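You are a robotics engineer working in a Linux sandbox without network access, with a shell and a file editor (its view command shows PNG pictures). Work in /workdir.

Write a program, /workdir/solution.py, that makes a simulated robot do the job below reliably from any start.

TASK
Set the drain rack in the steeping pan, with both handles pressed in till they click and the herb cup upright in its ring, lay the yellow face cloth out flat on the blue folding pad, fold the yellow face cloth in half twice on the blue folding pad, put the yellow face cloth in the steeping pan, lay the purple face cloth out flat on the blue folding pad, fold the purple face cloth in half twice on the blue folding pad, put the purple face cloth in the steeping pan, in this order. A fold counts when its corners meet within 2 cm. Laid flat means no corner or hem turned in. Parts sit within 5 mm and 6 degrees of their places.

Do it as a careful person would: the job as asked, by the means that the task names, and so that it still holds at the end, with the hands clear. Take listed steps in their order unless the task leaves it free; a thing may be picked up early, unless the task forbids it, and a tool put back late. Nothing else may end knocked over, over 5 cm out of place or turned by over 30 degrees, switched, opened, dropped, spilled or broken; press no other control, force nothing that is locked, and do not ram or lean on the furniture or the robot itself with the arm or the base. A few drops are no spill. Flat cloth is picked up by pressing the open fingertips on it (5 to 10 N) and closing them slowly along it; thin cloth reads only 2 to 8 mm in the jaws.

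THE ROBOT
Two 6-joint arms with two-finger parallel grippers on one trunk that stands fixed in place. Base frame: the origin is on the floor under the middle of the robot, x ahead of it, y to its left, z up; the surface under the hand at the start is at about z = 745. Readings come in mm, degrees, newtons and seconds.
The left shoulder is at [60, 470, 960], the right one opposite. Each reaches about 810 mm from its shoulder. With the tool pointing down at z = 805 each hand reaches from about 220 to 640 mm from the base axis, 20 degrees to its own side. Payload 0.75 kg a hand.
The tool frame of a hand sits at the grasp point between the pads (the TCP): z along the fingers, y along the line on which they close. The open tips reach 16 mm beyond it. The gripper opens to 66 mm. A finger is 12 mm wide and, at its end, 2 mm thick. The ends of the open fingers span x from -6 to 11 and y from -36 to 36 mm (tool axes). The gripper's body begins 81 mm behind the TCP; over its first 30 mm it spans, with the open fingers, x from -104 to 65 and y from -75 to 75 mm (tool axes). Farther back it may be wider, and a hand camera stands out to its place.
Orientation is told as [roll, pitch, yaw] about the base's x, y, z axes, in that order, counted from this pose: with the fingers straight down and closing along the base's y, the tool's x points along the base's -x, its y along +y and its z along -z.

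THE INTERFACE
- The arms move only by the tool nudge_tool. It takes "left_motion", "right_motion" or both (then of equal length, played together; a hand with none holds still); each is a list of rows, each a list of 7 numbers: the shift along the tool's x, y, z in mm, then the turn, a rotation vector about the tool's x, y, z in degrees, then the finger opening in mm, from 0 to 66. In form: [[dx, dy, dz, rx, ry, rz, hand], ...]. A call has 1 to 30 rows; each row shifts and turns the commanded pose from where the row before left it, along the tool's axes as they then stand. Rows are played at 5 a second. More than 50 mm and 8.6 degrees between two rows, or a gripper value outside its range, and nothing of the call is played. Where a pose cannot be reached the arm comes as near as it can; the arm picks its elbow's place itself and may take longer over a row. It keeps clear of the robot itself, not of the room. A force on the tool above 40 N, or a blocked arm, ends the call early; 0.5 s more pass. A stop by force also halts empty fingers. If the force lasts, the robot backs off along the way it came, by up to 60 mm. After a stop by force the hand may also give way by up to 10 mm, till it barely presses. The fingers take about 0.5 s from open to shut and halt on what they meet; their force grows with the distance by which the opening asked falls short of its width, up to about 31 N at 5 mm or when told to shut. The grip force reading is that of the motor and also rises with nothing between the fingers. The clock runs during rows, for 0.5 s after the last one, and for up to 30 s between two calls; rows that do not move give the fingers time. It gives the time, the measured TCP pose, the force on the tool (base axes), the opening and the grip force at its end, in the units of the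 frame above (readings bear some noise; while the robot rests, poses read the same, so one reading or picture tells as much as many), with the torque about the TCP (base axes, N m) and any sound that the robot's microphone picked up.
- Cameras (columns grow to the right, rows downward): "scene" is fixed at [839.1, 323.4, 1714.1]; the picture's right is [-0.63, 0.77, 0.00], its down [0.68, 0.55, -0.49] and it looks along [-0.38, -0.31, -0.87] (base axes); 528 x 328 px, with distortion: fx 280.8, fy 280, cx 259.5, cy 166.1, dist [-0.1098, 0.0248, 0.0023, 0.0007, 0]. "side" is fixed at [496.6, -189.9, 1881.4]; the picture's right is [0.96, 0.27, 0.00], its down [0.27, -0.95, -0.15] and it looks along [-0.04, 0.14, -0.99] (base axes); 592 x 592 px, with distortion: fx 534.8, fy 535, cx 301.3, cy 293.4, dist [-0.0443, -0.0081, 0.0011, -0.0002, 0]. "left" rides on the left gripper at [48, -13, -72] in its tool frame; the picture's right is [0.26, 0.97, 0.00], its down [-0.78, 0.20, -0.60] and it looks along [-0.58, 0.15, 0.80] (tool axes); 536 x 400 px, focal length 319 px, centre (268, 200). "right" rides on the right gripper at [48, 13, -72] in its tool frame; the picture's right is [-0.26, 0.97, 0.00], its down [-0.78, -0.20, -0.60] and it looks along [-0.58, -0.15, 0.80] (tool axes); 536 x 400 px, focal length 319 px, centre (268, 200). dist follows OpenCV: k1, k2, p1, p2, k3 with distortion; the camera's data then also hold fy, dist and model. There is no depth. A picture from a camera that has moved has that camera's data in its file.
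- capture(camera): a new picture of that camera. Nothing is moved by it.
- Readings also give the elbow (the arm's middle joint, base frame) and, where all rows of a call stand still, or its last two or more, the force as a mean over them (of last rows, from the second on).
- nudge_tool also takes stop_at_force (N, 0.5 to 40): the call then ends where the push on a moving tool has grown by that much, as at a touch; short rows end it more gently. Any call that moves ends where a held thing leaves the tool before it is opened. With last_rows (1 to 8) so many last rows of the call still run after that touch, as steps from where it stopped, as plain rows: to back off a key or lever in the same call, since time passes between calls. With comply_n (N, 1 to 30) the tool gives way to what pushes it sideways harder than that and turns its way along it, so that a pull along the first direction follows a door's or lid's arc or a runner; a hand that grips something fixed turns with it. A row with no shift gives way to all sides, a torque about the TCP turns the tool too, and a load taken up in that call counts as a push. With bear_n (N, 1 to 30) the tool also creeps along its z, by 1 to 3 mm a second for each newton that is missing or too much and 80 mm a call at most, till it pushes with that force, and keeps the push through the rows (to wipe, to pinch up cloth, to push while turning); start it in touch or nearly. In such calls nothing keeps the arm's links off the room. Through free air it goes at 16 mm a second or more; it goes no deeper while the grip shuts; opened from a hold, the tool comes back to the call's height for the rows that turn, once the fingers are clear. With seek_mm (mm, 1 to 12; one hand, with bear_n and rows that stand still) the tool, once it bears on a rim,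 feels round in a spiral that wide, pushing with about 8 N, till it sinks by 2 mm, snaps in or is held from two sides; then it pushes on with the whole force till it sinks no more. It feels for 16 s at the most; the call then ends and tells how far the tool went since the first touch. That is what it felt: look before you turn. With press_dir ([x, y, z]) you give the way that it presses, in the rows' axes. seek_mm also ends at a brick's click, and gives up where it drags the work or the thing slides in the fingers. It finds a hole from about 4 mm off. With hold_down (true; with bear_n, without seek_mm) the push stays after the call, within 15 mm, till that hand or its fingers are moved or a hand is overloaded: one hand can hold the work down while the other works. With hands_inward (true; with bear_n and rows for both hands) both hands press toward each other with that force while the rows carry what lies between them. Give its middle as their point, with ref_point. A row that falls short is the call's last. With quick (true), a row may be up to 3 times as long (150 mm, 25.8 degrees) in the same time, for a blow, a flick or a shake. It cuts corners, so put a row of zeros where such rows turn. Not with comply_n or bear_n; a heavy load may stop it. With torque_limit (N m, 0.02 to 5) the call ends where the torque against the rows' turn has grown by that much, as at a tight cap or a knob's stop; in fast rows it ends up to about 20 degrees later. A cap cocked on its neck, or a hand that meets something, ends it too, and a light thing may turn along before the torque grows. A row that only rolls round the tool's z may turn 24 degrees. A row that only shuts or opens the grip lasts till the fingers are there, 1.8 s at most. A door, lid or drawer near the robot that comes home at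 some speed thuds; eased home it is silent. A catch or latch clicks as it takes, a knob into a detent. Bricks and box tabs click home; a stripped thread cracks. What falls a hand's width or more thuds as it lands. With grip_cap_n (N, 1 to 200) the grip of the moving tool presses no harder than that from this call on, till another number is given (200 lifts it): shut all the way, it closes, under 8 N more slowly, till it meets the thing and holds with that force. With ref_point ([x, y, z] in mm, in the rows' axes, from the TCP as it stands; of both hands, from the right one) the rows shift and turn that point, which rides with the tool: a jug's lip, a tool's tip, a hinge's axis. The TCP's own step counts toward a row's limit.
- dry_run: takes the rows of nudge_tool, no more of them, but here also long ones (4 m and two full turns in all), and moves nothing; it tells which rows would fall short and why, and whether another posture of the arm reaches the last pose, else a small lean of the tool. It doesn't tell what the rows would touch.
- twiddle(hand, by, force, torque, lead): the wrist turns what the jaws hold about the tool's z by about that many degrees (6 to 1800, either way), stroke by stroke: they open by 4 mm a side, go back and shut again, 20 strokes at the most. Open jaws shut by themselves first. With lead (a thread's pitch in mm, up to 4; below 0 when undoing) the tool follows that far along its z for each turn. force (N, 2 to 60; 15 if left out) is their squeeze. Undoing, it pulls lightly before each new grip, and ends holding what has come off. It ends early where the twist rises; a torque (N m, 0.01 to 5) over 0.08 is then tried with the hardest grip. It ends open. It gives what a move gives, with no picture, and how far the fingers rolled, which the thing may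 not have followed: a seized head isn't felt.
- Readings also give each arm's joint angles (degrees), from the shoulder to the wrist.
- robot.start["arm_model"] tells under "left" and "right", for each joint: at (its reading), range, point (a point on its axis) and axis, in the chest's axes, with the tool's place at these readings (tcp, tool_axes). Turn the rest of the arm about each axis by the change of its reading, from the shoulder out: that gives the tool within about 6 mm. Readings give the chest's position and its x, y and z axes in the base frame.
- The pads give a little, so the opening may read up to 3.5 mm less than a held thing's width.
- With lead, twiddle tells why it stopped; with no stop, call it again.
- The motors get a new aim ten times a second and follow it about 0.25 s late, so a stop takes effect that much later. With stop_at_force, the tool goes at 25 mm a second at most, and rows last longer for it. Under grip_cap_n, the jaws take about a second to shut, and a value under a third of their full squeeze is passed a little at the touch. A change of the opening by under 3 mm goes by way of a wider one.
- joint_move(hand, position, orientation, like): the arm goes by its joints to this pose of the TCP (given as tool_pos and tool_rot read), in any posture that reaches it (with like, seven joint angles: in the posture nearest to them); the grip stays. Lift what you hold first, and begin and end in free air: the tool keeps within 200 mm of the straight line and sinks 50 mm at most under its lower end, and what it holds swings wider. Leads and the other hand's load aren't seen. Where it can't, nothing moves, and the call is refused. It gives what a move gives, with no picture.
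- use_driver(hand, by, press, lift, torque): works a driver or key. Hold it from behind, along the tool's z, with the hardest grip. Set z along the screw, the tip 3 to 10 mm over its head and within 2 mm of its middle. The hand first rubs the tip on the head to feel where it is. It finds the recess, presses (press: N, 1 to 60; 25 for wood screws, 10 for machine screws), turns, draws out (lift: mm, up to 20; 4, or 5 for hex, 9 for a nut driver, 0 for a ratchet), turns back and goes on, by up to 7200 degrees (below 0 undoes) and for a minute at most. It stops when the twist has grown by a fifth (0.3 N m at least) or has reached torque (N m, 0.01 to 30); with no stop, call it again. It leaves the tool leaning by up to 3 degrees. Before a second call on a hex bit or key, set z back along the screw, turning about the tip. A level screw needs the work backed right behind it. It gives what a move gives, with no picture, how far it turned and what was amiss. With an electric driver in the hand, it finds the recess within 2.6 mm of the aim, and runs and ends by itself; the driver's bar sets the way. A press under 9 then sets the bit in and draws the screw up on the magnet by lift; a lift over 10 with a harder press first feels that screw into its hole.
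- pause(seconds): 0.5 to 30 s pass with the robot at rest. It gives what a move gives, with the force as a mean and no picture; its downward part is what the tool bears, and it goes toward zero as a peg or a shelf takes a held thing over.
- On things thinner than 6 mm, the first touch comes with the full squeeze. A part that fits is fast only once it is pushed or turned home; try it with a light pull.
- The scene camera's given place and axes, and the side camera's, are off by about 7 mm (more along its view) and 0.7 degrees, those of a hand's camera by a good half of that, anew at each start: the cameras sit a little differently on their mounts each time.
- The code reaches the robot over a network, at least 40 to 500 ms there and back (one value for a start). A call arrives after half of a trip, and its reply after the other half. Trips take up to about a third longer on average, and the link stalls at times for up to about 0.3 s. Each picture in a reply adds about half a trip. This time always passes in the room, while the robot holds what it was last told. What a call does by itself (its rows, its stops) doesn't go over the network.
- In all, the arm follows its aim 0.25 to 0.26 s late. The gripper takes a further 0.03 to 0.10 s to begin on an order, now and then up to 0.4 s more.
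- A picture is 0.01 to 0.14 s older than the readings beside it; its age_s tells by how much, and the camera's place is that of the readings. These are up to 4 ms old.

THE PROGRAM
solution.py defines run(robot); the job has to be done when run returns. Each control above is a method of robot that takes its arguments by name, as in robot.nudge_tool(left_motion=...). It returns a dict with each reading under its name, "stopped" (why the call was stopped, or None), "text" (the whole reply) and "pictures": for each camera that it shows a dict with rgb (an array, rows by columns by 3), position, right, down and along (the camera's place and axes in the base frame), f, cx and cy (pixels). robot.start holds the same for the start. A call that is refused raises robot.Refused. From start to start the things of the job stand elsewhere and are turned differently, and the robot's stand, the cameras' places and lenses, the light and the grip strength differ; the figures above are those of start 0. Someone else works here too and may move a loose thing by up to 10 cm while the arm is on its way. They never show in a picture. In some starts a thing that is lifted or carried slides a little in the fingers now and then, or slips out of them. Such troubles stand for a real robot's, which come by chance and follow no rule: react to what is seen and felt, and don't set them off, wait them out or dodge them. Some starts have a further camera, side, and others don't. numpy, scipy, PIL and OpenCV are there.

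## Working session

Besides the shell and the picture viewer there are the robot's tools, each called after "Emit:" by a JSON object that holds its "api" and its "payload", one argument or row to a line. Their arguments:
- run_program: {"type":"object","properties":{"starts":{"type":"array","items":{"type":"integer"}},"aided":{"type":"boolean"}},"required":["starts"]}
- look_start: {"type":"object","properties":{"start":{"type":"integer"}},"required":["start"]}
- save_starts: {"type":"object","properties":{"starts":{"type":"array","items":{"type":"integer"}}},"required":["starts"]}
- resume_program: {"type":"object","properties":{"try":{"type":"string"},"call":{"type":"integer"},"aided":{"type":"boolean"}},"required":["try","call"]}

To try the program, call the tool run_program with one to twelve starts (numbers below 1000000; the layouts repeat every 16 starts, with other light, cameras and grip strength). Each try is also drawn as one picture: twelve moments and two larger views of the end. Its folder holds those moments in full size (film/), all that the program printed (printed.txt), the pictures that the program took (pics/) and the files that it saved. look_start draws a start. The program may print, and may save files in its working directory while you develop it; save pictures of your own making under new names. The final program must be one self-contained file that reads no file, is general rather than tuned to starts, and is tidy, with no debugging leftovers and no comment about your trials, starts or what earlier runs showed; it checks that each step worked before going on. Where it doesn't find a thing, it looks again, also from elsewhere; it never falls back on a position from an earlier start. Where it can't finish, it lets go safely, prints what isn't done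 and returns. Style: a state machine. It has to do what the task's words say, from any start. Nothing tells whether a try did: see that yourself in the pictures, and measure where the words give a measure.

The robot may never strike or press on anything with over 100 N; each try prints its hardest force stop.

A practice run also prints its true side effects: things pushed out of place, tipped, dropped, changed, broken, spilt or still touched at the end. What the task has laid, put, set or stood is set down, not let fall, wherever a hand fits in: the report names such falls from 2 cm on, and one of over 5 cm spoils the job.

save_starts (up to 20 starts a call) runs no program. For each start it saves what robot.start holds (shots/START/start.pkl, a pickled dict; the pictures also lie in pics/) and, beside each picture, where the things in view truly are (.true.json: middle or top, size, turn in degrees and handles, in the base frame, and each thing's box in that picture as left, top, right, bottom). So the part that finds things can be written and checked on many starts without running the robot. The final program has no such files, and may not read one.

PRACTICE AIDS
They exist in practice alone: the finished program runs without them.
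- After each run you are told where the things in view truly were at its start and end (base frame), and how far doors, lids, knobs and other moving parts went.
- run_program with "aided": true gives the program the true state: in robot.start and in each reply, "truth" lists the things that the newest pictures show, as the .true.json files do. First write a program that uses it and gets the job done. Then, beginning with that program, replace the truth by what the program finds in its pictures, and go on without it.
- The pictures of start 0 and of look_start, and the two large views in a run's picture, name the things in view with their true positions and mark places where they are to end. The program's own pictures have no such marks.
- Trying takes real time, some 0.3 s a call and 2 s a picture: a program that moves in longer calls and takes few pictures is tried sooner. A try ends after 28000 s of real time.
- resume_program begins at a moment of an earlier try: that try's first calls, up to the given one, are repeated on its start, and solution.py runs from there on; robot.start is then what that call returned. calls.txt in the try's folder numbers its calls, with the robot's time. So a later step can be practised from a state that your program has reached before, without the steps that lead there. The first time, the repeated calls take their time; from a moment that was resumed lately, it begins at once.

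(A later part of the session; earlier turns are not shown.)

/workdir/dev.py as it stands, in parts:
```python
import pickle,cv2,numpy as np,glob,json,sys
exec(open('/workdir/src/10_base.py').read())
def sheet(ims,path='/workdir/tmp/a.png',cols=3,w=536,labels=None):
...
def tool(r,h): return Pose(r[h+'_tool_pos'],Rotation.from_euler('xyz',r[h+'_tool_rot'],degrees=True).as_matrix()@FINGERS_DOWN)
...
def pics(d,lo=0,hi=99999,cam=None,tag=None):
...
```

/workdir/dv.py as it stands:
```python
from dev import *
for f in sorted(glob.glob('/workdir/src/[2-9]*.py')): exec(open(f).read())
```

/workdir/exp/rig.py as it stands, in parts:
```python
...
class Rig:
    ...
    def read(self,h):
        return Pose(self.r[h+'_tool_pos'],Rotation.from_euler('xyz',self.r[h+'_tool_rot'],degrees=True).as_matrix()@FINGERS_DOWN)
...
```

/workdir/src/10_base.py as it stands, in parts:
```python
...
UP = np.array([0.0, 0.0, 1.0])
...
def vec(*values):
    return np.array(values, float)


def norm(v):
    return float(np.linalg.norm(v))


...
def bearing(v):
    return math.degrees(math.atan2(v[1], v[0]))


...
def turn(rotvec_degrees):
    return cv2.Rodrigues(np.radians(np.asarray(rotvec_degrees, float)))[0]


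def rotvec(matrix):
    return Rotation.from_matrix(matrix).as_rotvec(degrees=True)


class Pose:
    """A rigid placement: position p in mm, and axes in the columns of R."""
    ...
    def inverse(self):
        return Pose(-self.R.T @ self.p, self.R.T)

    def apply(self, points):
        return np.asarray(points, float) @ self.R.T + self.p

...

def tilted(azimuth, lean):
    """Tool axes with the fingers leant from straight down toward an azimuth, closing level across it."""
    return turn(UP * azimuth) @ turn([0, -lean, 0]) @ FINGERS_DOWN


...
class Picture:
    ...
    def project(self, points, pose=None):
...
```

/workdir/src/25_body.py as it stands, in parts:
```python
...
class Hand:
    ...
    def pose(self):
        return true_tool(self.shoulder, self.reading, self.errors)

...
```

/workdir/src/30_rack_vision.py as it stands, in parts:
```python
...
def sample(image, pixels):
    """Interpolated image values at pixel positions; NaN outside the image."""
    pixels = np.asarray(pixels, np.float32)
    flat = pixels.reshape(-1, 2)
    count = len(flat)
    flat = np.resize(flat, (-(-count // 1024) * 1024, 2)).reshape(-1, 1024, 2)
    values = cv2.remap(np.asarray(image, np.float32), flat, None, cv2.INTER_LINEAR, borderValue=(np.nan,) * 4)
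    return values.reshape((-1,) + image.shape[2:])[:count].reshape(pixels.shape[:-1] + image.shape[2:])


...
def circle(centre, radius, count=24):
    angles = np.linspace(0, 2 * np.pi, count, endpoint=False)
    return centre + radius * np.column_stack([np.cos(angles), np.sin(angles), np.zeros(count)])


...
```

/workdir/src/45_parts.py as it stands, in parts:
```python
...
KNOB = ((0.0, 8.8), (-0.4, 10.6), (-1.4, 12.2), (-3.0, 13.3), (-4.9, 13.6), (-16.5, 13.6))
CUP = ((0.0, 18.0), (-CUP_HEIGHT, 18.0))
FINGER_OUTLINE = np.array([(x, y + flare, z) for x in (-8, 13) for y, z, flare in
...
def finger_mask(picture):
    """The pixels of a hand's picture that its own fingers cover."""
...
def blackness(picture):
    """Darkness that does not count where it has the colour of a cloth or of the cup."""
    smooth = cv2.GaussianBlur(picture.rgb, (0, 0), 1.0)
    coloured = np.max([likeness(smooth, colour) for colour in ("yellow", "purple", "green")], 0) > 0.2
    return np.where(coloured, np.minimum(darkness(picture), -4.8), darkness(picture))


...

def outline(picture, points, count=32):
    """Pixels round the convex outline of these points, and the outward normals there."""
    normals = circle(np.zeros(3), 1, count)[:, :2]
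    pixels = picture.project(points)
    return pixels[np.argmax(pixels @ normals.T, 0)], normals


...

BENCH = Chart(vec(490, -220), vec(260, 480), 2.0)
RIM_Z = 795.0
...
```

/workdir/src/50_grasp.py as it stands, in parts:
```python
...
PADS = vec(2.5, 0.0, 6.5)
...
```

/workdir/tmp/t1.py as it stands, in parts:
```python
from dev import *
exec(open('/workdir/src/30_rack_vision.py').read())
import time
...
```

```bash
cd /workdir; cat > tmp/t.py <<'E'
from dv import *
for s in (4,5):
    for p in pics(f'009_start{s}',75):
        print(s,p.n,p.tag,round(p.e['clock']),p.tool.p.round().tolist(),[(t['name'][:5],[int(x) for x in t['centre']]) for t in p.e['truth'] if t['name'] in('drain rack','herb cup','steeping pan')])
E
./py tmp/t.py;  ./lg 009 1 8 70 130 | grep -A40 "> take" | head -36 | cut -c1-100
```

```text
4 76 set_rack 112 [371.0, -281.0, 914.0] [('drain', [496, -281, 850]), ('herb ', [281, -345, 774]), ('steep', [495, -280, 770])]
4 83 set_rack 126 [451.0, -266.0, 960.0] [('drain', [498, -279, 765]), ('herb ', [281, -345, 774]), ('steep', [497, -279, 770])]
4 85 take 129 [301.0, -49.0, 936.0] [('drain', [498, -279, 765]), ('herb ', [281, -345, 774]), ('steep', [497, -279, 770])]
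4 87 take 132 [321.0, -43.0, 849.0] [('drain', [498, -279, 765]), ('herb ', [281, -345, 774]), ('steep', [497, -279, 770])]
4 90 take 135 [322.0, -42.0, 810.0] [('drain', [498, -279, 765]), ('herb ', [281, -345, 774]), ('steep', [497, -279, 770])]
4 93 fit_handle 142 [615.0, -280.0, 889.0] [('drain', [498, -279, 765]), ('herb ', [281, -345, 774]), ('steep', [497, -279, 770])]
4 105 take 158 [264.0, -335.0, 930.0] [('drain', [499, -278, 765]), ('herb ', [281, -345, 774]), ('steep', [497, -279, 770])]
4 107 take 162 [277.0, -342.0, 842.0] [('drain', [499, -278, 765]), ('herb ', [281, -345, 774]), ('steep', [497, -279, 770])]
4 112 take 167 [276.0, -343.0, 800.0] [('drain', [499, -278, 765]), ('herb ', [281, -345, 774]), ('steep', [497, -279, 770])]
4 115 fit_cup 175 [606.0, -210.0, 870.0] [('drain', [501, -276, 765]), ('herb ', [607, -209, 842]), ('steep', [499, -278, 770])]
4 117 fit_cup 178 [425.0, -164.0, 877.0] [('drain', [501, -276, 765]), ('herb ', [426, -163, 851]), ('steep', [499, -278, 770])]
4 119 fit_cup 180 [380.0, -351.0, 885.0] [('drain', [478, -332, 765]), ('herb ', [382, -350, 859]), ('steep', [479, -330, 770])]
4 132  197 [422.0, -275.0, 993.0] [('drain', [478, -332, 765]), ('herb ', [398, -414, 787]), ('steep', [479, -330, 770])]
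5 79 set_rack 127 [514.0, -313.0, 957.0] [('drain', [546, -329, 765]), ('herb ', [335, -359, 774]), ('steep', [545, -330, 770])]
5 81 take 129 [437.0, -491.0, 935.0] [('drain', [546, -329, 765]), ('herb ', [335, -359, 774]), ('steep', [545, -330, 770])]
5 83 take 133 [442.0, -504.0, 850.0] [('drain', [546, -329, 765]), ('herb ', [335, -359, 774]), ('steep', [545, -330, 770])]
5 85 take 135 [444.0, -505.0, 811.0] [('drain', [546, -329, 765]), ('herb ', [335, -359, 774]), ('steep', [545, -330, 770])]
5 88 fit_handle 142 [672.0, -330.0, 889.0] [('drain', [546, -329, 765]), ('herb ', [335, -359, 774]), ('steep', [545, -330, 770])]
5 114 take 176 [325.0, -346.0, 929.0] [('drain', [547, -328, 765]), ('herb ', [335, -359, 774]), ('steep', [546, -330, 770])]
5 116 take 180 [341.0, -357.0, 841.0] [('drain', [547, -328, 765]), ('herb ', [335, -359, 774]), ('steep', [546, -330, 770])]
5 119 take 183 [340.0, -357.0, 799.0] [('drain', [547, -328, 765]), ('herb ', [335, -359, 774]), ('steep', [546, -330, 770])]
5 122 fit_cup 190 [667.0, -264.0, 877.0] [('drain', [641, -305, 765]), ('herb ', [653, -272, 858]), ('steep', [639, -307, 770])]
5 134  207 [485.0, -313.0, 994.0] [('drain', [641, -305, 765]), ('herb ', [673, -268, 777]), ('steep', [639, -307, 770])]
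> take [41] t=63.0 
    fit_round [318.0,-22.8,814.0] 76.5
    plan_transfer 0 60.0 40.0
    fit_round [317.6,-22.8,816.0] 77.3
    fit_round [317.6,-22.6,816.0] 80.4
    fit_round [317.6,-22.8,816.0] 81.4
    fit_round [317.8,-22.8,816.0] 89.5
    fit_round [446.8,-146.7,884.6] 49.9
[56] t=88.2   p [444.4,-147.2,846.4] err [-1.2,-0.7,1.5] F [3.4,2.1,5.5] open 26.3 ff 25.6
[57] t=89.3   p [445.3,-146.4,844.7] err [-0.3,0.1,3.9] F [-6.6,-6.0,2.9] open 26.3 ff 25.6
[60] t=93.2   p [445.8,-146.7,846.5] err [-1.4,-1.5,1.7] F [0.2,-0.3,4.7] open 26.3 ff 25.7
[61] t=94.3   p [447.2,-145.1,846.3] err [0.1,0.1,5.5] F [-16.3,-14.8,3.3] open 26.3 ff 25.6
[65] t=99.6   p [444.9,-147.0,848.9] err [0.8,0.8,4.1] F [3.0,3.3,5.9] open 26.3 ff 25.7
[67] t=102.3   p [444.3,-144.7,848.5] err [-0.0,0.3,3.6] F [-0.6,0.0,3.5] open 26.3 ff 25.6
[69] t=104.9   p [447.6,-148.4,849.0] err [0.7,-0.4,4.2] F [2.8,2.0,5.5] open 26.3 ff 26.0
[71] t=107.5   p [449.0,-144.1,848.1] err [0.3,-0.1,3.3] F [5.4,3.1,8.7] open 26.3 ff 25.9
[73] t=110.2   p [443.2,-149.1,847.9] err [0.6,-0.0,3.1] F [2.5,0.5,7.2] open 26.3 ff 26.2
[75] t=113.0   p [445.4,-144.2,846.8] err [-1.3,-1.2,1.9] F [-0.7,-1.4,6.7] open 26.3 ff 25.4
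[76] t=114.1   p [447.1,-143.6,846.3] err [0.4,-0.5,5.5] F [-15.7,-12.6,5.4] open 26.3 ff 25.5
[78] t=116.8   p [443.9,-149.9,847.7] err [-0.7,0.1,2.9] F [4.6,3.6,9.8] open 26.3 ff 25.6
[79] t=117.9   p [444.7,-149.0,847.6] err [0.1,1.0,6.8] F [-13.9,-11.1,6.9] open 26.3 ff 25.9
[81] t=120.5   p [448.1,-146.0,846.4] err [-1.1,0.1,1.6] F [4.0,3.2,6.3] open 26.3 ff 25.4
[82] t=121.6   p [449.4,-144.4,845.5] err [0.2,1.7,4.7] F [-16.5,-12.5,4.9] open 26.3 ff 25.5
[86] t=127.1   p [442.9,-145.9,847.7] err [0.8,1.0,2.8] F [-3.4,-2.1,8.1] open 26.3 ff 24.9
[87] t=128.2   p [444.5,-144.8,847.2] err [2.4,2.1,6.4] F [7.9,6.2,11.5] open 26.3 ff 25.7
[90] t=132.2   p [451.4,-142.0,845.0] err [1.2,0.6,0.2] F [2.3,1.4,5.9] open 26.3 ff 25.7
[91] t=133.3   p [451.1,-142.4,841.7] err [0.8,0.3,0.9] F [-0.3,0.0,4.6] open 26.3 ff 25.4
[92] t=134.4   p [450.7,-142.5,837.8] err [0.4,0.2,1.0] F [1.6,1.4,7.3] open 26.3 ff 25.4
[93] t=135.8   p [453.6,-140.1,836.0] err [3.3,2.6,10.2] F [3.6,2.7,14.4] open 26.3 ff 25.9
[94] t=137.2   p [454.1,-139.3,834.9] err [3.8,3.4,13.0] F [-2.3,-2.6,15.0] open 26.3 ff 25.4
[95] t=138.7   p [454.7,-138.7,834.3] err [4.4,4.0,16.5] F [-0.3,-0.1,20.8] open 26.3 ff 25.9
[96] t=140.4   p [454.7,-138.8,832.8] err [4.5,3.8,19.0] F [-5.7,-4.5,21.6] open 26.8 ff 25.7
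[97] t=141.8   p [454.4,-139.3,832.9] err [-0.3,-0.4,0.1] F [-7.0,-5.8,0.2] open 26.3 ff 26.2
   # 101 nudge_tool 148.2 None ['heard: snap']
[101] t=148.2   p [447.0,-145.8,846.8] err [0.6,-0.1,7.6] F [1.8,0.2,16.9] open 0.0 ff 19.8
> set_rack [102] t=150.0 
```

View /workdir/tmp/a.png

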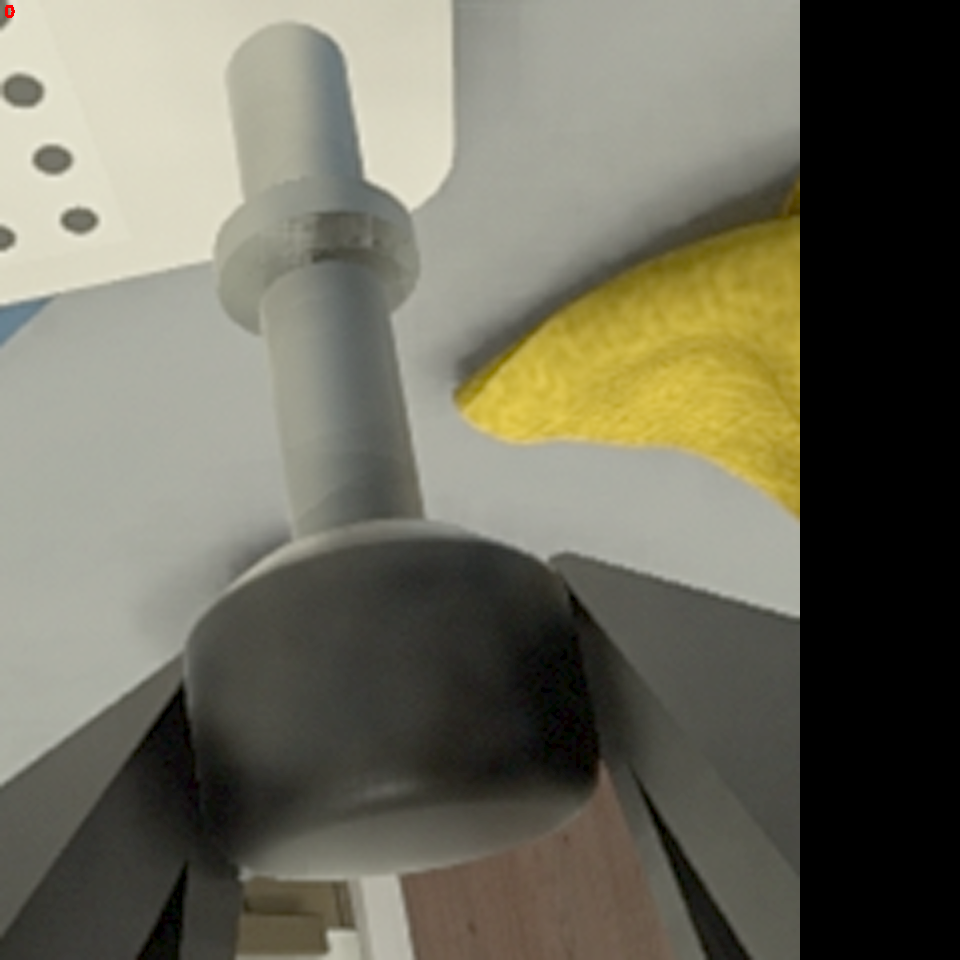

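```bash
cd /workdir; python3 - <<'E'
p='/workdir/src/45_parts.py'; s=open(p).read()
a=s.index('def outline(picture'); b=s.index('BENCH = Chart')
new='''def contour(picture, pose, profiles):
    """For each convex piece of a round thing: points along its free outline, and the normals there in the picture."""
    hulls = []
    for profile in profiles:
        points = np.vstack([circle(UP * z, radius, 36) for z, radius in profile])
        corners = cv2.convexHull(picture.project(pose.apply(points)).astype(np.float32), returnPoints=False).ravel()
        loop = points[np.append(corners, corners[0])]
        along = np.append(0, np.cumsum(np.linalg.norm(np.diff(loop, axis=0), axis=1)))
        points = np.column_stack([np.interp(np.linspace(0, along[-1], 40, endpoint=False), along, column) for column in loop.T])
        hulls.append((points, picture.project(pose.apply(points)).astype(np.float32)))
    result = []
    for points, pixels in hulls:
        normals = (np.roll(pixels, -1, 0) - np.roll(pixels, 1, 0)) @ np.array([[0, -1], [1, 0]])
        normals *= np.sign(((pixels - pixels.mean(0)) * normals).sum()) / np.linalg.norm(normals, axis=1, keepdims=True)
        free = [all(cv2.pointPolygonTest(other, tuple(map(float, pixel)), True) < -1 for _, other in hulls if other is not pixels)
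                for pixel in pixels]
        result.append((points[free], normals[free]))
    return result


def fit_round(views, field, profiles, pose, reach):
    """The pose of a round thing's top that fits its outline best, and how well it does.

    A view is a picture and the frame that the pose is given in. The field is higher on the first piece than round it;
    further pieces only differ from their ground. Reach bounds three shifts and two tilts along the pose's axes.
    """
    fields = [np.where(finger_mask(picture), np.nan, field(picture)) for picture, _ in views]
    reach, pivot = vec(*reach), UP * -9.0
    random = np.random.default_rng(0)
    best, trials = np.zeros(5), random.uniform(-1, 1, (4 ** np.count_nonzero(reach) * 4 + 300, 5))

    def poses(changes):
        spins = Rotation.from_rotvec(changes[:, 3:] * reach[3:] @ np.eye(2, 3), degrees=True).as_matrix()
        return pose.apply(changes[:, :3] * reach[:3] + pivot - spins @ pivot), pose.R @ spins

    for gap in (2.0, 1.4, 1.0, 0.7, 0.6, 0.6):
        trials[0] = best
        tops, axes = poses(trials)
        scores = -0.03 * ((trials * (reach > 0)) ** 2).sum(1)
        for (picture, frame), values in zip(views, fields):
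            camera = frame.inverse() @ picture.pose
            across = max(gap * picture.K[0, 0] / norm(tops[0] - camera.p), 1.2)
            for piece, (points, normals) in enumerate(contour(picture, frame @ Pose(tops[0], axes[0]), profiles)):
                if len(points):
                    pixels = picture.project(tops[:, None] + points @ axes.transpose(0, 2, 1), camera)
                    contrast = np.nan_to_num(sample(values, pixels - across * normals) - sample(values, pixels + across * normals))
                    gains = 0.5 * np.tanh(np.abs(contrast) / 0.25) if piece else np.tanh(contrast / 0.5)
                    scores = scores + gains.sum(1) / 40 / len(views)
        elite = trials[np.argsort(-scores)[:max(12, len(trials) // 100)]]
        best = elite[0]
        trials = np.clip(random.multivariate_normal(best, np.cov(elite.T) + 1e-4 * np.eye(5), 400), -1, 1)
    return Pose(*(part[0] for part in poses(best[None]))), float(scores.max())


'''
s=s[:a]+new+s[b:]
s=s.replace('''CUP = ((0.0''','''SHANK = (((-17.0, 5.0), (-45.0, 5.0)), ((-45.0, 8.5), (-49.0, 8.5)), ((-49.0, 5.5), (-66.0, 5.5), (-67.0, 4.5)))
CUP = ((0.0''')
open(p,'w').write(s)
p='/workdir/src/10_base.py'; s=open(p).read()
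s=s.replace('''def tilted(''','''WORLD = Pose(np.zeros(3), np.eye(3))


def tilted(''')
open(p,'w').write(s)
E
cat dv.py; cat > tmp/t.py <<'E'
from dv import *
import time,re
cases=[]
for s in range(8):
    P=pics(f'009_start{s}')
    for i,p in enumerate(P):
        if p.tag in('fit_handle','fit_cup') and P[i-1].tag=='take': cases.append((s,P[i-3:i],p))
def draw(im,p,pose,prof,col):
    for pts,n in contour(p,pose,prof):
        for u in p.project(pose.apply(pts)): cv2.circle(im,tuple((u*2+.5).astype(int)),1,col,-1)
ims=[];out=[]
for s,T,p in cases:
    cup=p.tag=='fit_cup'; field,prof=(greenness,(CUP,)) if cup else (blackness,(KNOB,))
    top=Pose(T[-1].tool.apply(PADS)+UP*9.5,np.eye(3))
    t=time.time(); top,sc=fit_round([(q,WORLD) for q in T],field,prof,top,(5,5,5,0,0)); t1=time.time()-t
    az=bearing(np.cross(T[-1].tool.R[:,1],UP))
    held=T[-1].tool.inverse()@Pose(top.p,turn(UP*az)); y0=held.p[1]; held.p[1]=0
    if not cup: prof=prof+SHANK
    t=time.time(); h2,sc2=fit_round([(p,p.tool)],field,prof,held,(6,2,8,3,30)); t2=time.time()-t
    d=held.inverse()@h2; foot=UP*-(58 if cup else 67)
    print(s,p.n,p.tag[4:],'%.2f %.2f'%(sc,sc2),'%.1fs %.1fs'%(t1,t2),'y0 %.1f'%y0,d.p.round(1),rotvec(d.R).round(1)[:2],'foot',(d.apply(foot)-foot).round(1))
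    im=cv2.resize(p.rgb,None,fx=2,fy=2); im=(255*(im/255.)**0.7).astype(np.uint8); draw(im,p,p.tool@h2,prof,(255,0,0)); ims.append(im[0:560,350:750])
    out.append((s,p.n,T,p,top,held,h2))
sheet(ims,cols=8,w=240,labels=[f'{o[0]} {o[1]}' for o in out]) if 0 else cv2.imwrite('tmp/a.png',np.vstack([np.hstack([cv2.resize(i,(240,336),interpolation=cv2.INTER_AREA) for i in (ims+[ims[0]*0]*8)[k:k+8]]) for k in range(0,len(ims),8)])[...,::-1])
E
timeout 300 ./py tmp/t.py
```

```text
from dev import *
for f in sorted(glob.glob('/workdir/src/[2-9]*.py')): exec(open(f).read())
0 51 handle 0.74 0.40 0.1s 0.1s y0 -0.7 [-3.  -0.6  0.3] [ -0.4 -13. ] foot [12.1 -1.   2. ]
0 90 handle 0.84 0.64 0.1s 0.1s y0 0.1 [-0.2 -0.7 -1.7] [ 0.6 -0.4] foot [ 0.3 -0.  -1.7]
0 111 cup 0.56 0.32 0.0s 0.0s y0 0.2 [-0.7 -0.4  0. ] [ 0.2 -0.6] foot [-0.2 -0.2  0. ]
1 52 handle 0.82 0.41 0.1s 0.1s y0 -0.3 [-2.2 -0.4 -4.2] [ -0.6 -10.4] foot [ 9.9 -1.1 -3.1]
1 131 handle 0.88 0.51 0.1s 0.1s y0 -0.5 [-0.2 -0.2 -1.3] [-0.8 -0.4] foot [ 0.3 -1.1 -1.3]
1 155 cup 0.56 0.38 0.0s 0.0s y0 -0.6 [ 3.9  0.3 -1. ] [-1.1 13.6] foot [-9.8 -0.8  0.6]
2 50 handle 0.68 0.43 0.1s 0.1s y0 0.3 [-3.5 -0.2 -1.1] [ -0.9 -12.7] foot [11.3 -1.3  0.6]
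2 94 handle 0.73 0.62 0.1s 0.1s y0 -0.6 [ 0.4 -0.1 -1.1] [-0.8 -0.7] foot [ 1.3 -1.1 -1.1]
2 125 cup 0.49 0.31 0.0s 0.0s y0 -0.5 [-1.  -0.4 -0.6] [-0.5 -1.2] foot [ 0.2 -0.9 -0.6]
3 52 handle 0.72 0.45 0.1s 0.1s y0 -1.0 [-2.3 -1.4 -0.3] [  0.7 -11.1] foot [10.5 -0.6  0.9]
3 96 handle 0.72 0.33 0.1s 0.1s y0 -0.3 [-0.5 -1.  -2. ] [-0.4 -9. ] foot [10.  -1.5 -1.1]
3 118 cup 0.54 0.27 0.0s 0.0s y0 0.2 [ 1.3 -0.8 -1.3] [-1.   0.1] foot [ 1.2 -1.7 -1.3]
4 53 handle 0.81 0.63 0.1s 0.1s y0 -0.6 [ 0.6 -0.1 -1.5] [ 0.3 -2.6] foot [ 3.7  0.3 -1.4]
4 93 handle 0.80 0.35 0.1s 0.1s y0 0.6 [-2.1 -0.4 -0.5] [ 0.  -9.9] foot [ 9.4 -0.4  0.5]
4 115 cup 0.53 0.33 0.0s 0.0s y0 0.0 [ 2.4 -0.1 -1. ] [-0.9 11.3] foot [-8.9 -1.   0.1]
5 50 handle 0.71 0.47 0.1s 0.1s y0 -0.6 [-0.9 -0.8 -0.2] [ 0.4 -6. ] foot [ 6.2 -0.3  0.2]
5 88 handle 0.87 0.70 0.1s 0.1s y0 0.3 [ 0.9 -0.2 -1.2] [ 0.6 -0.4] foot [ 1.3  0.6 -1.2]
5 122 cup 0.41 0.15 0.0s 0.0s y0 -0.2 [ 1.7 -0.4  6.5] [-0.1 24.6] foot [-22.4  -0.5  11.8]
6 51 handle 0.79 0.85 0.1s 0.1s y0 0.5 [ 6.2 -0.3 -3.7] [0.2 1.5] foot [ 4.5  0.  -3.7]
6 166 handle 0.84 0.71 0.1s 0.1s y0 0.0 [ 0.5 -0.5 -1. ] [ 0.7 -0.7] foot [ 1.4  0.3 -1. ]
7 50 handle 0.87 0.35 0.1s 0.1s y0 -0.4 [-2.   0.4 -1.2] [ -1.9 -10.5] foot [10.2 -1.9  0. ]
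7 93 handle 0.91 0.71 0.1s 0.1s y0 -0.3 [ 0.8 -0.1 -1.9] [0.2 0. ] foot [ 0.8  0.1 -1.9]
7 121 cup 0.52 0.32 0.0s 0.0s y0 0.5 [ 0.7 -0.5 -0.3] [0.2 0.5] foot [ 0.2 -0.3 -0.3]
```

View /workdir/tmp/a.png

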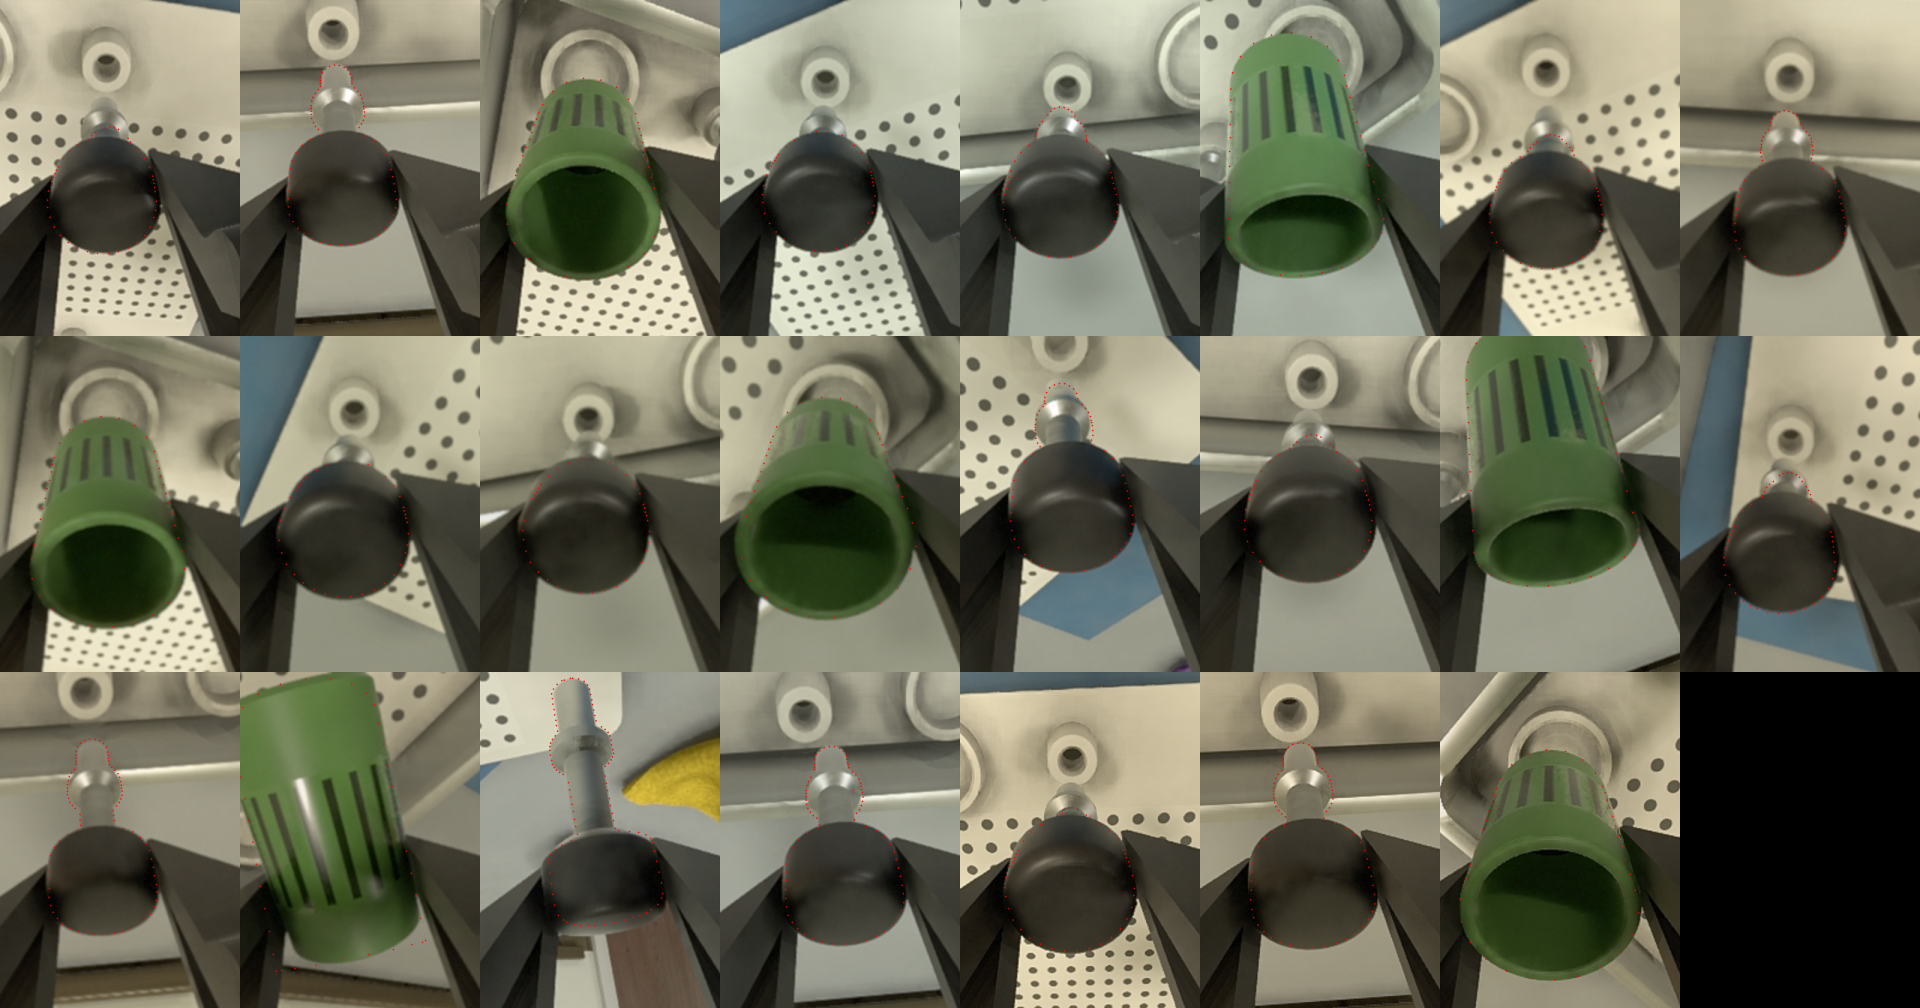

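```bash
cd /workdir; python3 - <<'E'
p='/workdir/src/45_parts.py'; s=open(p).read()
a=s.index('            for piece, (points, normals) in enumerate(contour'); b=s.index('        elite = ')
s=s[:a]+'''            for piece, (points, normals) in enumerate(contour(picture, frame @ Pose(tops[0], axes[0]), profiles)):
                pixels = picture.project(tops[:, None] + points @ axes.transpose(0, 2, 1), camera)
                contrast = np.nan_to_num(sample(values, pixels - across * normals) - sample(values, pixels + across * normals))
                gains = 0.5 * np.tanh(np.abs(contrast) / 0.25) if piece else np.tanh(contrast / 0.5)
                scores = scores + gains.sum(1) / 40 / len(views)
                if piece == 0 and len(profiles) > 1:
                    values = cv2.fillConvexPoly(values.copy(), (pixels[0] + 3 * normals).astype(np.int32), np.nan)
'''+s[b:]
s=s.replace('''        free = [all(cv2.pointPolygonTest(other, tuple(map(float, pixel)), True) < -1 for _, other in hulls if other is not pixels)
                for pixel in pixels]
''','''        free = [all(cv2.pointPolygonTest(other, tuple(map(float, pixel)), True) < -1 for _, other in hulls[1:]
                    if other is not pixels) or not result for pixel in pixels]
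''')
open(p,'w').write(s)
p='/workdir/src/30_rack_vision.py'; s=open(p).read()
s=s.replace("np.resize(flat, (-(-count // 1024) * 1024, 2))","np.resize(flat, (count // 1024 * 1024 + 1024, 2))")
open(p,'w').write(s)
E
cat > tmp/t2.py <<'E'
from dv import *
cases=[]
for s in range(8):
    P=pics(f'009_start{s}')
    for i,p in enumerate(P):
        if (s,p.n) in ((0,90),(1,131),(2,94),(4,53),(5,88),(6,51),(6,166),(7,93)):
            T=P[i-3:i]
            top=Pose(T[-1].tool.apply(PADS)+UP*9.5,np.eye(3))
            top,sc=fit_round([(q,WORLD) for q in T],blackness,(KNOB,),top,(5,5,5,0,0))
            az=bearing(np.cross(T[-1].tool.R[:,1],UP))
            held=T[-1].tool.inverse()@Pose(top.p,turn(UP*az)); held.p[1]=0
            cases.append((p,held,T,Pose(top.p,np.eye(3))))
x=np.array([5.,8.5,-45,-49,5.5,-67,1.0])
def prof(x): return (KNOB,((-17,x[0]),(x[2],x[0])),((x[2],x[1]),(x[3],x[1])),((x[3],x[4]),(x[5]+x[6],x[4]),(x[5],x[4]-x[6])))
def f(x): return np.mean([fit_round([(p,p.tool)],blackness,prof(x),h,(0.6,1,2,1.5,2))[1] for p,h,T,top in cases])
def score(x,poses):
    tot=0
    for (p,*_),pose in zip(cases,poses):
        v=np.where(finger_mask(p),np.nan,blackness(p))
        for k,(pts,n) in enumerate(contour(p,pose,prof(x))):
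            px=p.project(pose.apply(pts))
            if k==0: v=cv2.fillConvexPoly(v.copy(),(px+3*n).astype(np.int32),np.nan); continue
            tot+=np.nan_to_num(np.tanh(np.abs(sample(v,px-1.2*n)-sample(v,px+1.2*n))/0.25)).sum()
    return tot
for it in range(3):
    poses=[p.tool@fit_round([(p,p.tool)],blackness,prof(x),h,(0.6,1,2,1.5,2))[0] for p,h,T,top in cases]
    for i in range(7):
        g=np.arange(-1.5,1.51,0.25); sc=[score(x+np.eye(7)[i]*d,poses) for d in g]; x[i]+=g[np.argmax(sc)]
    print(x,max(sc))
E
timeout 500 ./py tmp/t2.py
```

```text
[  5.     7.75 -45.25 -48.     5.   -67.     1.  ] 186.79546
[  4.75   7.75 -44.75 -48.     5.   -66.75   1.  ] 178.6735
[  4.75   7.75 -44.75 -47.75   5.   -66.75   1.  ] 196.05727
```

```bash
cd /workdir; sed -i 's/^SHANK = .*/SHANK = (((-17.0, 4.9), (-45.0, 4.9)), ((-45.0, 7.8), (-48.0, 7.8)), ((-48.0, 5.0), (-66.0, 5.0), (-67.0, 4.0)))/' src/45_parts.py; timeout 300 ./py tmp/t.py | grep handle
```

```text
0 51 handle 0.74 0.67 0.1s 0.1s y0 -0.7 [ 0.4 -0.1 -0.7] [-0.   2.1] foot [-2.1 -0.1 -0.6]
0 90 handle 0.84 0.77 0.1s 0.1s y0 0.1 [-1.  -0.7 -0.5] [1.  0.9] foot [-2.1  0.5 -0.5]
1 52 handle 0.82 0.66 0.1s 0.1s y0 -0.3 [ 2.4 -0.4 -3.3] [ 1.4 15.8] foot [-15.8   1.2  -0.7]
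1 131 handle 0.88 0.52 0.1s 0.1s y0 -0.5 [ 1.  -0.3 -3. ] [0.1 3. ] foot [-2.5 -0.2 -2.9]
2 50 handle 0.68 0.69 0.1s 0.1s y0 0.3 [-0.8 -0.4 -0.7] [ 0.3 -0.7] foot [-0.  -0.1 -0.7]
2 94 handle 0.73 0.72 0.2s 0.1s y0 -0.6 [ 1.1 -0.5 -1.3] [0.6 2.6] foot [-2.   0.2 -1.2]
3 52 handle 0.72 0.64 0.1s 0.1s y0 -1.0 [ 2.3 -0.6  4.3] [-0.1 28.1] foot [-29.2  -0.7  12.2]
3 96 handle 0.72 0.51 0.2s 0.1s y0 -0.3 [ 2.2 -1.8  0.1] [ 3.  15.2] foot [-15.4   1.6   2.5]
4 53 handle 0.81 0.72 0.1s 0.1s y0 -0.6 [ 0.   0.2 -0.9] [ 0.3 -2.1] foot [ 2.4  0.6 -0.9]
4 93 handle 0.80 0.61 0.1s 0.1s y0 0.6 [ 0.2 -0.3 -0.4] [0.8 1.5] foot [-1.6  0.6 -0.4]
5 50 handle 0.71 0.62 0.2s 0.1s y0 -0.6 [0.9 1.7 4.8] [-1.3 27.7] foot [-30.3   0.2  12.5]
5 88 handle 0.87 0.80 0.1s 0.1s y0 0.3 [ 0.6  0.1 -0.9] [0.9 0.3] foot [ 0.3  1.2 -0.9]
6 51 handle 0.79 0.92 0.1s 0.1s y0 0.5 [ 6.3 -0.1 -3.6] [-0.2  2.4] foot [ 3.5 -0.3 -3.6]
6 166 handle 0.84 0.84 0.1s 0.1s y0 0.0 [ 0.2 -0.4 -0.7] [0.5 0. ] foot [ 0.2  0.2 -0.7]
7 50 handle 0.87 0.63 0.1s 0.1s y0 -0.4 [ 0.6  0.1 -1.1] [0.1 2.6] foot [-2.4  0.2 -1. ]
7 93 handle 0.91 0.84 0.1s 0.1s y0 -0.3 [ 0.6  0.1 -1.4] [0.7 1.9] foot [-1.5  1.  -1.4]
```

```bash
cd /workdir; cat >> tmp/t.py <<'E'
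print()
for s,n,T,p,top,held,h2 in out:
    cup=p.tag=='fit_cup'; name='herb cup' if cup else 'lifting handle'; half=29 if cup else 33.5
    def tr(q,at):
        t=min([t for t in q.e['truth'] if t['name']==name],key=lambda t:norm(at-t['centre'])); return vec(*t['centre']),t['tilt']
    c0,_=tr(T[-1],top.p); c1,tilt=tr(p,p.tool.p)
    off=top.p-UP*half-c0
    A=(p.tool@held).R
    print('T',s,n,name[:4],'tilt',tilt,'off',off.round(1),'nominal err',(A.T@((p.tool@held).apply(-UP*half)-c1-off)).round(1),'fit err',(A.T@((p.tool@h2).apply(-UP*half)-c1-off)).round(1))
E
timeout 300 ./py tmp/t.py | grep "^T"
```

```text
T 0 51 lift tilt 0 off [-4.1 -1.4 -1. ] nominal err [ 1.5 -0.7 -0.5] fit err [ 0.7 -0.8 -1.2]
T 0 90 lift tilt 1 off [-5.4 -0.8 -0.5] nominal err [ 1.4 -3.1  1.3] fit err [-0.2 -3.2  0.8]
T 0 111 herb tilt 0 off [-5.7 -1.9 -2.7] nominal err [0.7 0.6 0.9] fit err [0.3 0.3 0.9]
T 1 52 lift tilt 0 off [ 4.7 -1.8  0.4] nominal err [-1.  -0.7  2.8] fit err [-7.7 -0.3  0.8]
T 1 131 lift tilt 1 off [ 1.9 -3.2 -0.4] nominal err [ 1.2 -0.9 -0. ] fit err [ 0.4 -1.2 -3. ]
T 1 155 herb tilt 14 off [ 3.2 -3.  -2.4] nominal err [ 4.1 -1.  -0.1] fit err [ 1.2 -1.3 -0.3]
T 2 50 lift tilt 1 off [ 4.2 -3.8 -0. ] nominal err [ 1.1 -0.1  1. ] fit err [ 0.6 -0.4  0.3]
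T 2 94 lift tilt 1 off [ 3.3 -2.3  0.1] nominal err [-2.3 -1.4  0.9] fit err [-2.7 -1.5 -0.3]
T 2 125 herb tilt 0 off [ 1.  -2.2 -1.9] nominal err [ 1.6 -0.7  0. ] fit err [ 1.2 -1.3 -0.5]
T 3 52 lift tilt 1 off [ 7.5  2.5 -1.5] nominal err [-0.9 -0.   0.2] fit err [-14.3  -0.7   8.4]
T 3 96 lift tilt 1 off [ 6.9  0.1 -0.7] nominal err [-0.3 -0.3  0.5] fit err [-6.9 -0.4  1.8]
T 3 118 herb tilt 1 off [ 5.9 -2.  -3.1] nominal err [0.4 2.1 1.7] fit err [1.6 0.9 0.4]
T 4 53 lift tilt 1 off [-4.1  0.5  1.6] nominal err [-0.1  0.3 -0.4] fit err [ 1.2  0.6 -1.3]
T 4 93 lift tilt 0 off [-3.9  1.6  0.2] nominal err [-1.3 -0.5  2.5] fit err [-2.  -0.4  2.1]
T 4 115 herb tilt 13 off [-4.4  2.1 -0.5] nominal err [ 4.6 -1.6  2.4] fit err [ 1.4 -2.1  1.9]
T 5 50 lift tilt 1 off [ 6.9  2.4 -1.4] nominal err [-0.1 -0.7 -0.1] fit err [-14.8   0.3   8.5]
T 5 88 lift tilt 1 off [ 5.6  0.4 -0.2] nominal err [ 1.2 -0.2  0. ] fit err [ 1.7  0.4 -0.8]
T 5 122 herb tilt 53 off [ 7.   1.  -0.7] nominal err [12.1 -0.1 -5.9] fit err [ 1.8 -0.5  3.3]
T 6 51 lift tilt 2 off [-3.4  3.6  0.2] nominal err [-1.1  1.8 -0.6] fit err [ 3.8  1.6 -4.2]
T 6 166 lift tilt 3 off [-3.3  2.8 -0.7] nominal err [1.1 1.8 1.1] fit err [1.3 1.7 0.4]
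T 7 50 lift tilt 0 off [-2.4 -0.9 -1.4] nominal err [ 0.9 -0.6  0.5] fit err [-0.  -0.4 -0.6]
T 7 93 lift tilt 0 off [-2.  -1.1 -0.3] nominal err [0.4 0.2 0.4] fit err [-0.1  0.7 -1. ]
T 7 121 herb tilt 0 off [-2.6 -0.8 -2. ] nominal err [0.6 0.2 0.3] fit err [ 1.1 -0.2 -0. ]
```

```bash
cd /workdir; ./lg 009 1 1 999 130 | grep -A3 "> set_rack" | head -4; python3 - <<'E'
import re
for s in range(8):
    out=[];cur=None
    for l in open(f'/workdir/runs/009_start{s}/dev.log'):
        if l.startswith('> fit_handle'): cur=[]; out.append(cur)
        elif l.startswith(('> set_rack','> fit_cup')): cur=None
        elif cur is not None and l.startswith('['):
            m=re.search(r'pos \[(.*?)\] err \[(.*?)\] F \[(.*?)\]',l); z=float(m[1].split(',')[2]); e=[float(x) for x in m[2].split(',')]
            cur.append('%.0f/%.1f'%(z-800,e[2]))
        elif cur is not None and 'snap' in l: cur.append('SNAP')
    for c in out: print(s,' '.join(c[:22]))
E
```

```text
> set_rack [102] t=150.0 
    fit_pan [497.0,-383.4,749.0] 89.6 59.8
    fit_round [442.9,-147.0,830.2] 90.9
[116] t=180.0   p [378.6,-379.4,826.4] err [1.6,0.3,3.3] F [7.3,0.6,17.5] open 26.4 ff 25.8
0 43/2.7 36/-0.3 36/2.9 SNAP 28/6.3 28/0.3
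0 41/-0.9 40/2.1 35/1.2 SNAP 29/5.9 29/0.3
1 46/1.5 45/3.9 46/1.7 46/5.5 49/4.1 48/3.6 49/4.2 48/3.3 48/3.1 47/1.9 46/5.5 48/2.9 48/6.8 46/1.6 46/4.7 48/2.8 47/6.4 45/0.2 42/0.9 38/1.0 36/10.2 35/13.0
1 40/0.7 34/-2.1 32/0.4 SNAP 27/6.3 27/0.1
2 44/1.3 40/0.8 37/2.0 SNAP 28/4.6 28/-0.9
2 42/2.7 38/2.5 35/3.5 42/2.7 38/2.8 34/2.2 SNAP 27/6.3 31/4.3
3 40/1.7 38/3.7 37/-0.8 31/-3.6 29/-1.2 SNAP 25/5.7 26/1.4
3 36/-2.6 34/-0.9 28/-2.6 SNAP 27/6.8 27/0.1
4 38/-3.7 36/-1.6 30/-3.5 SNAP 29/5.6 29/0.4
4 35/-4.6 34/-1.5 30/-1.7 SNAP 27/5.7 27/0.5
5 41/1.5 35/-0.5 31/-0.2 SNAP 26/5.4 26/0.1
5 45/2.8 44/5.4 47/4.6 45/2.8 42/3.1 45/2.2 38/-0.6 32/-2.0 30/6.7 SNAP 29/9.4 29/0.4
6 45/2.4 44/5.4 44/1.4 43/4.3 45/2.4 41/2.4 33/-1.6 SNAP 28/4.2 28/0.3
6 46/3.3 45/2.4 44/5.8 47/4.0 46/3.8 44/1.5 44/5.7 46/3.5 46/3.9 47/4.5 44/1.5 42/3.1 47/4.2 47/4.2 46/4.0 47/4.1 17/3.8
7 38/-1.6 35/-0.8 30/-1.8 SNAP 26/5.0 26/0.3
7 39/-0.8 35/-1.1 35/3.0 38/-1.7 35/-1.5 30/-1.6 SNAP 27/5.8 27/0.3
```

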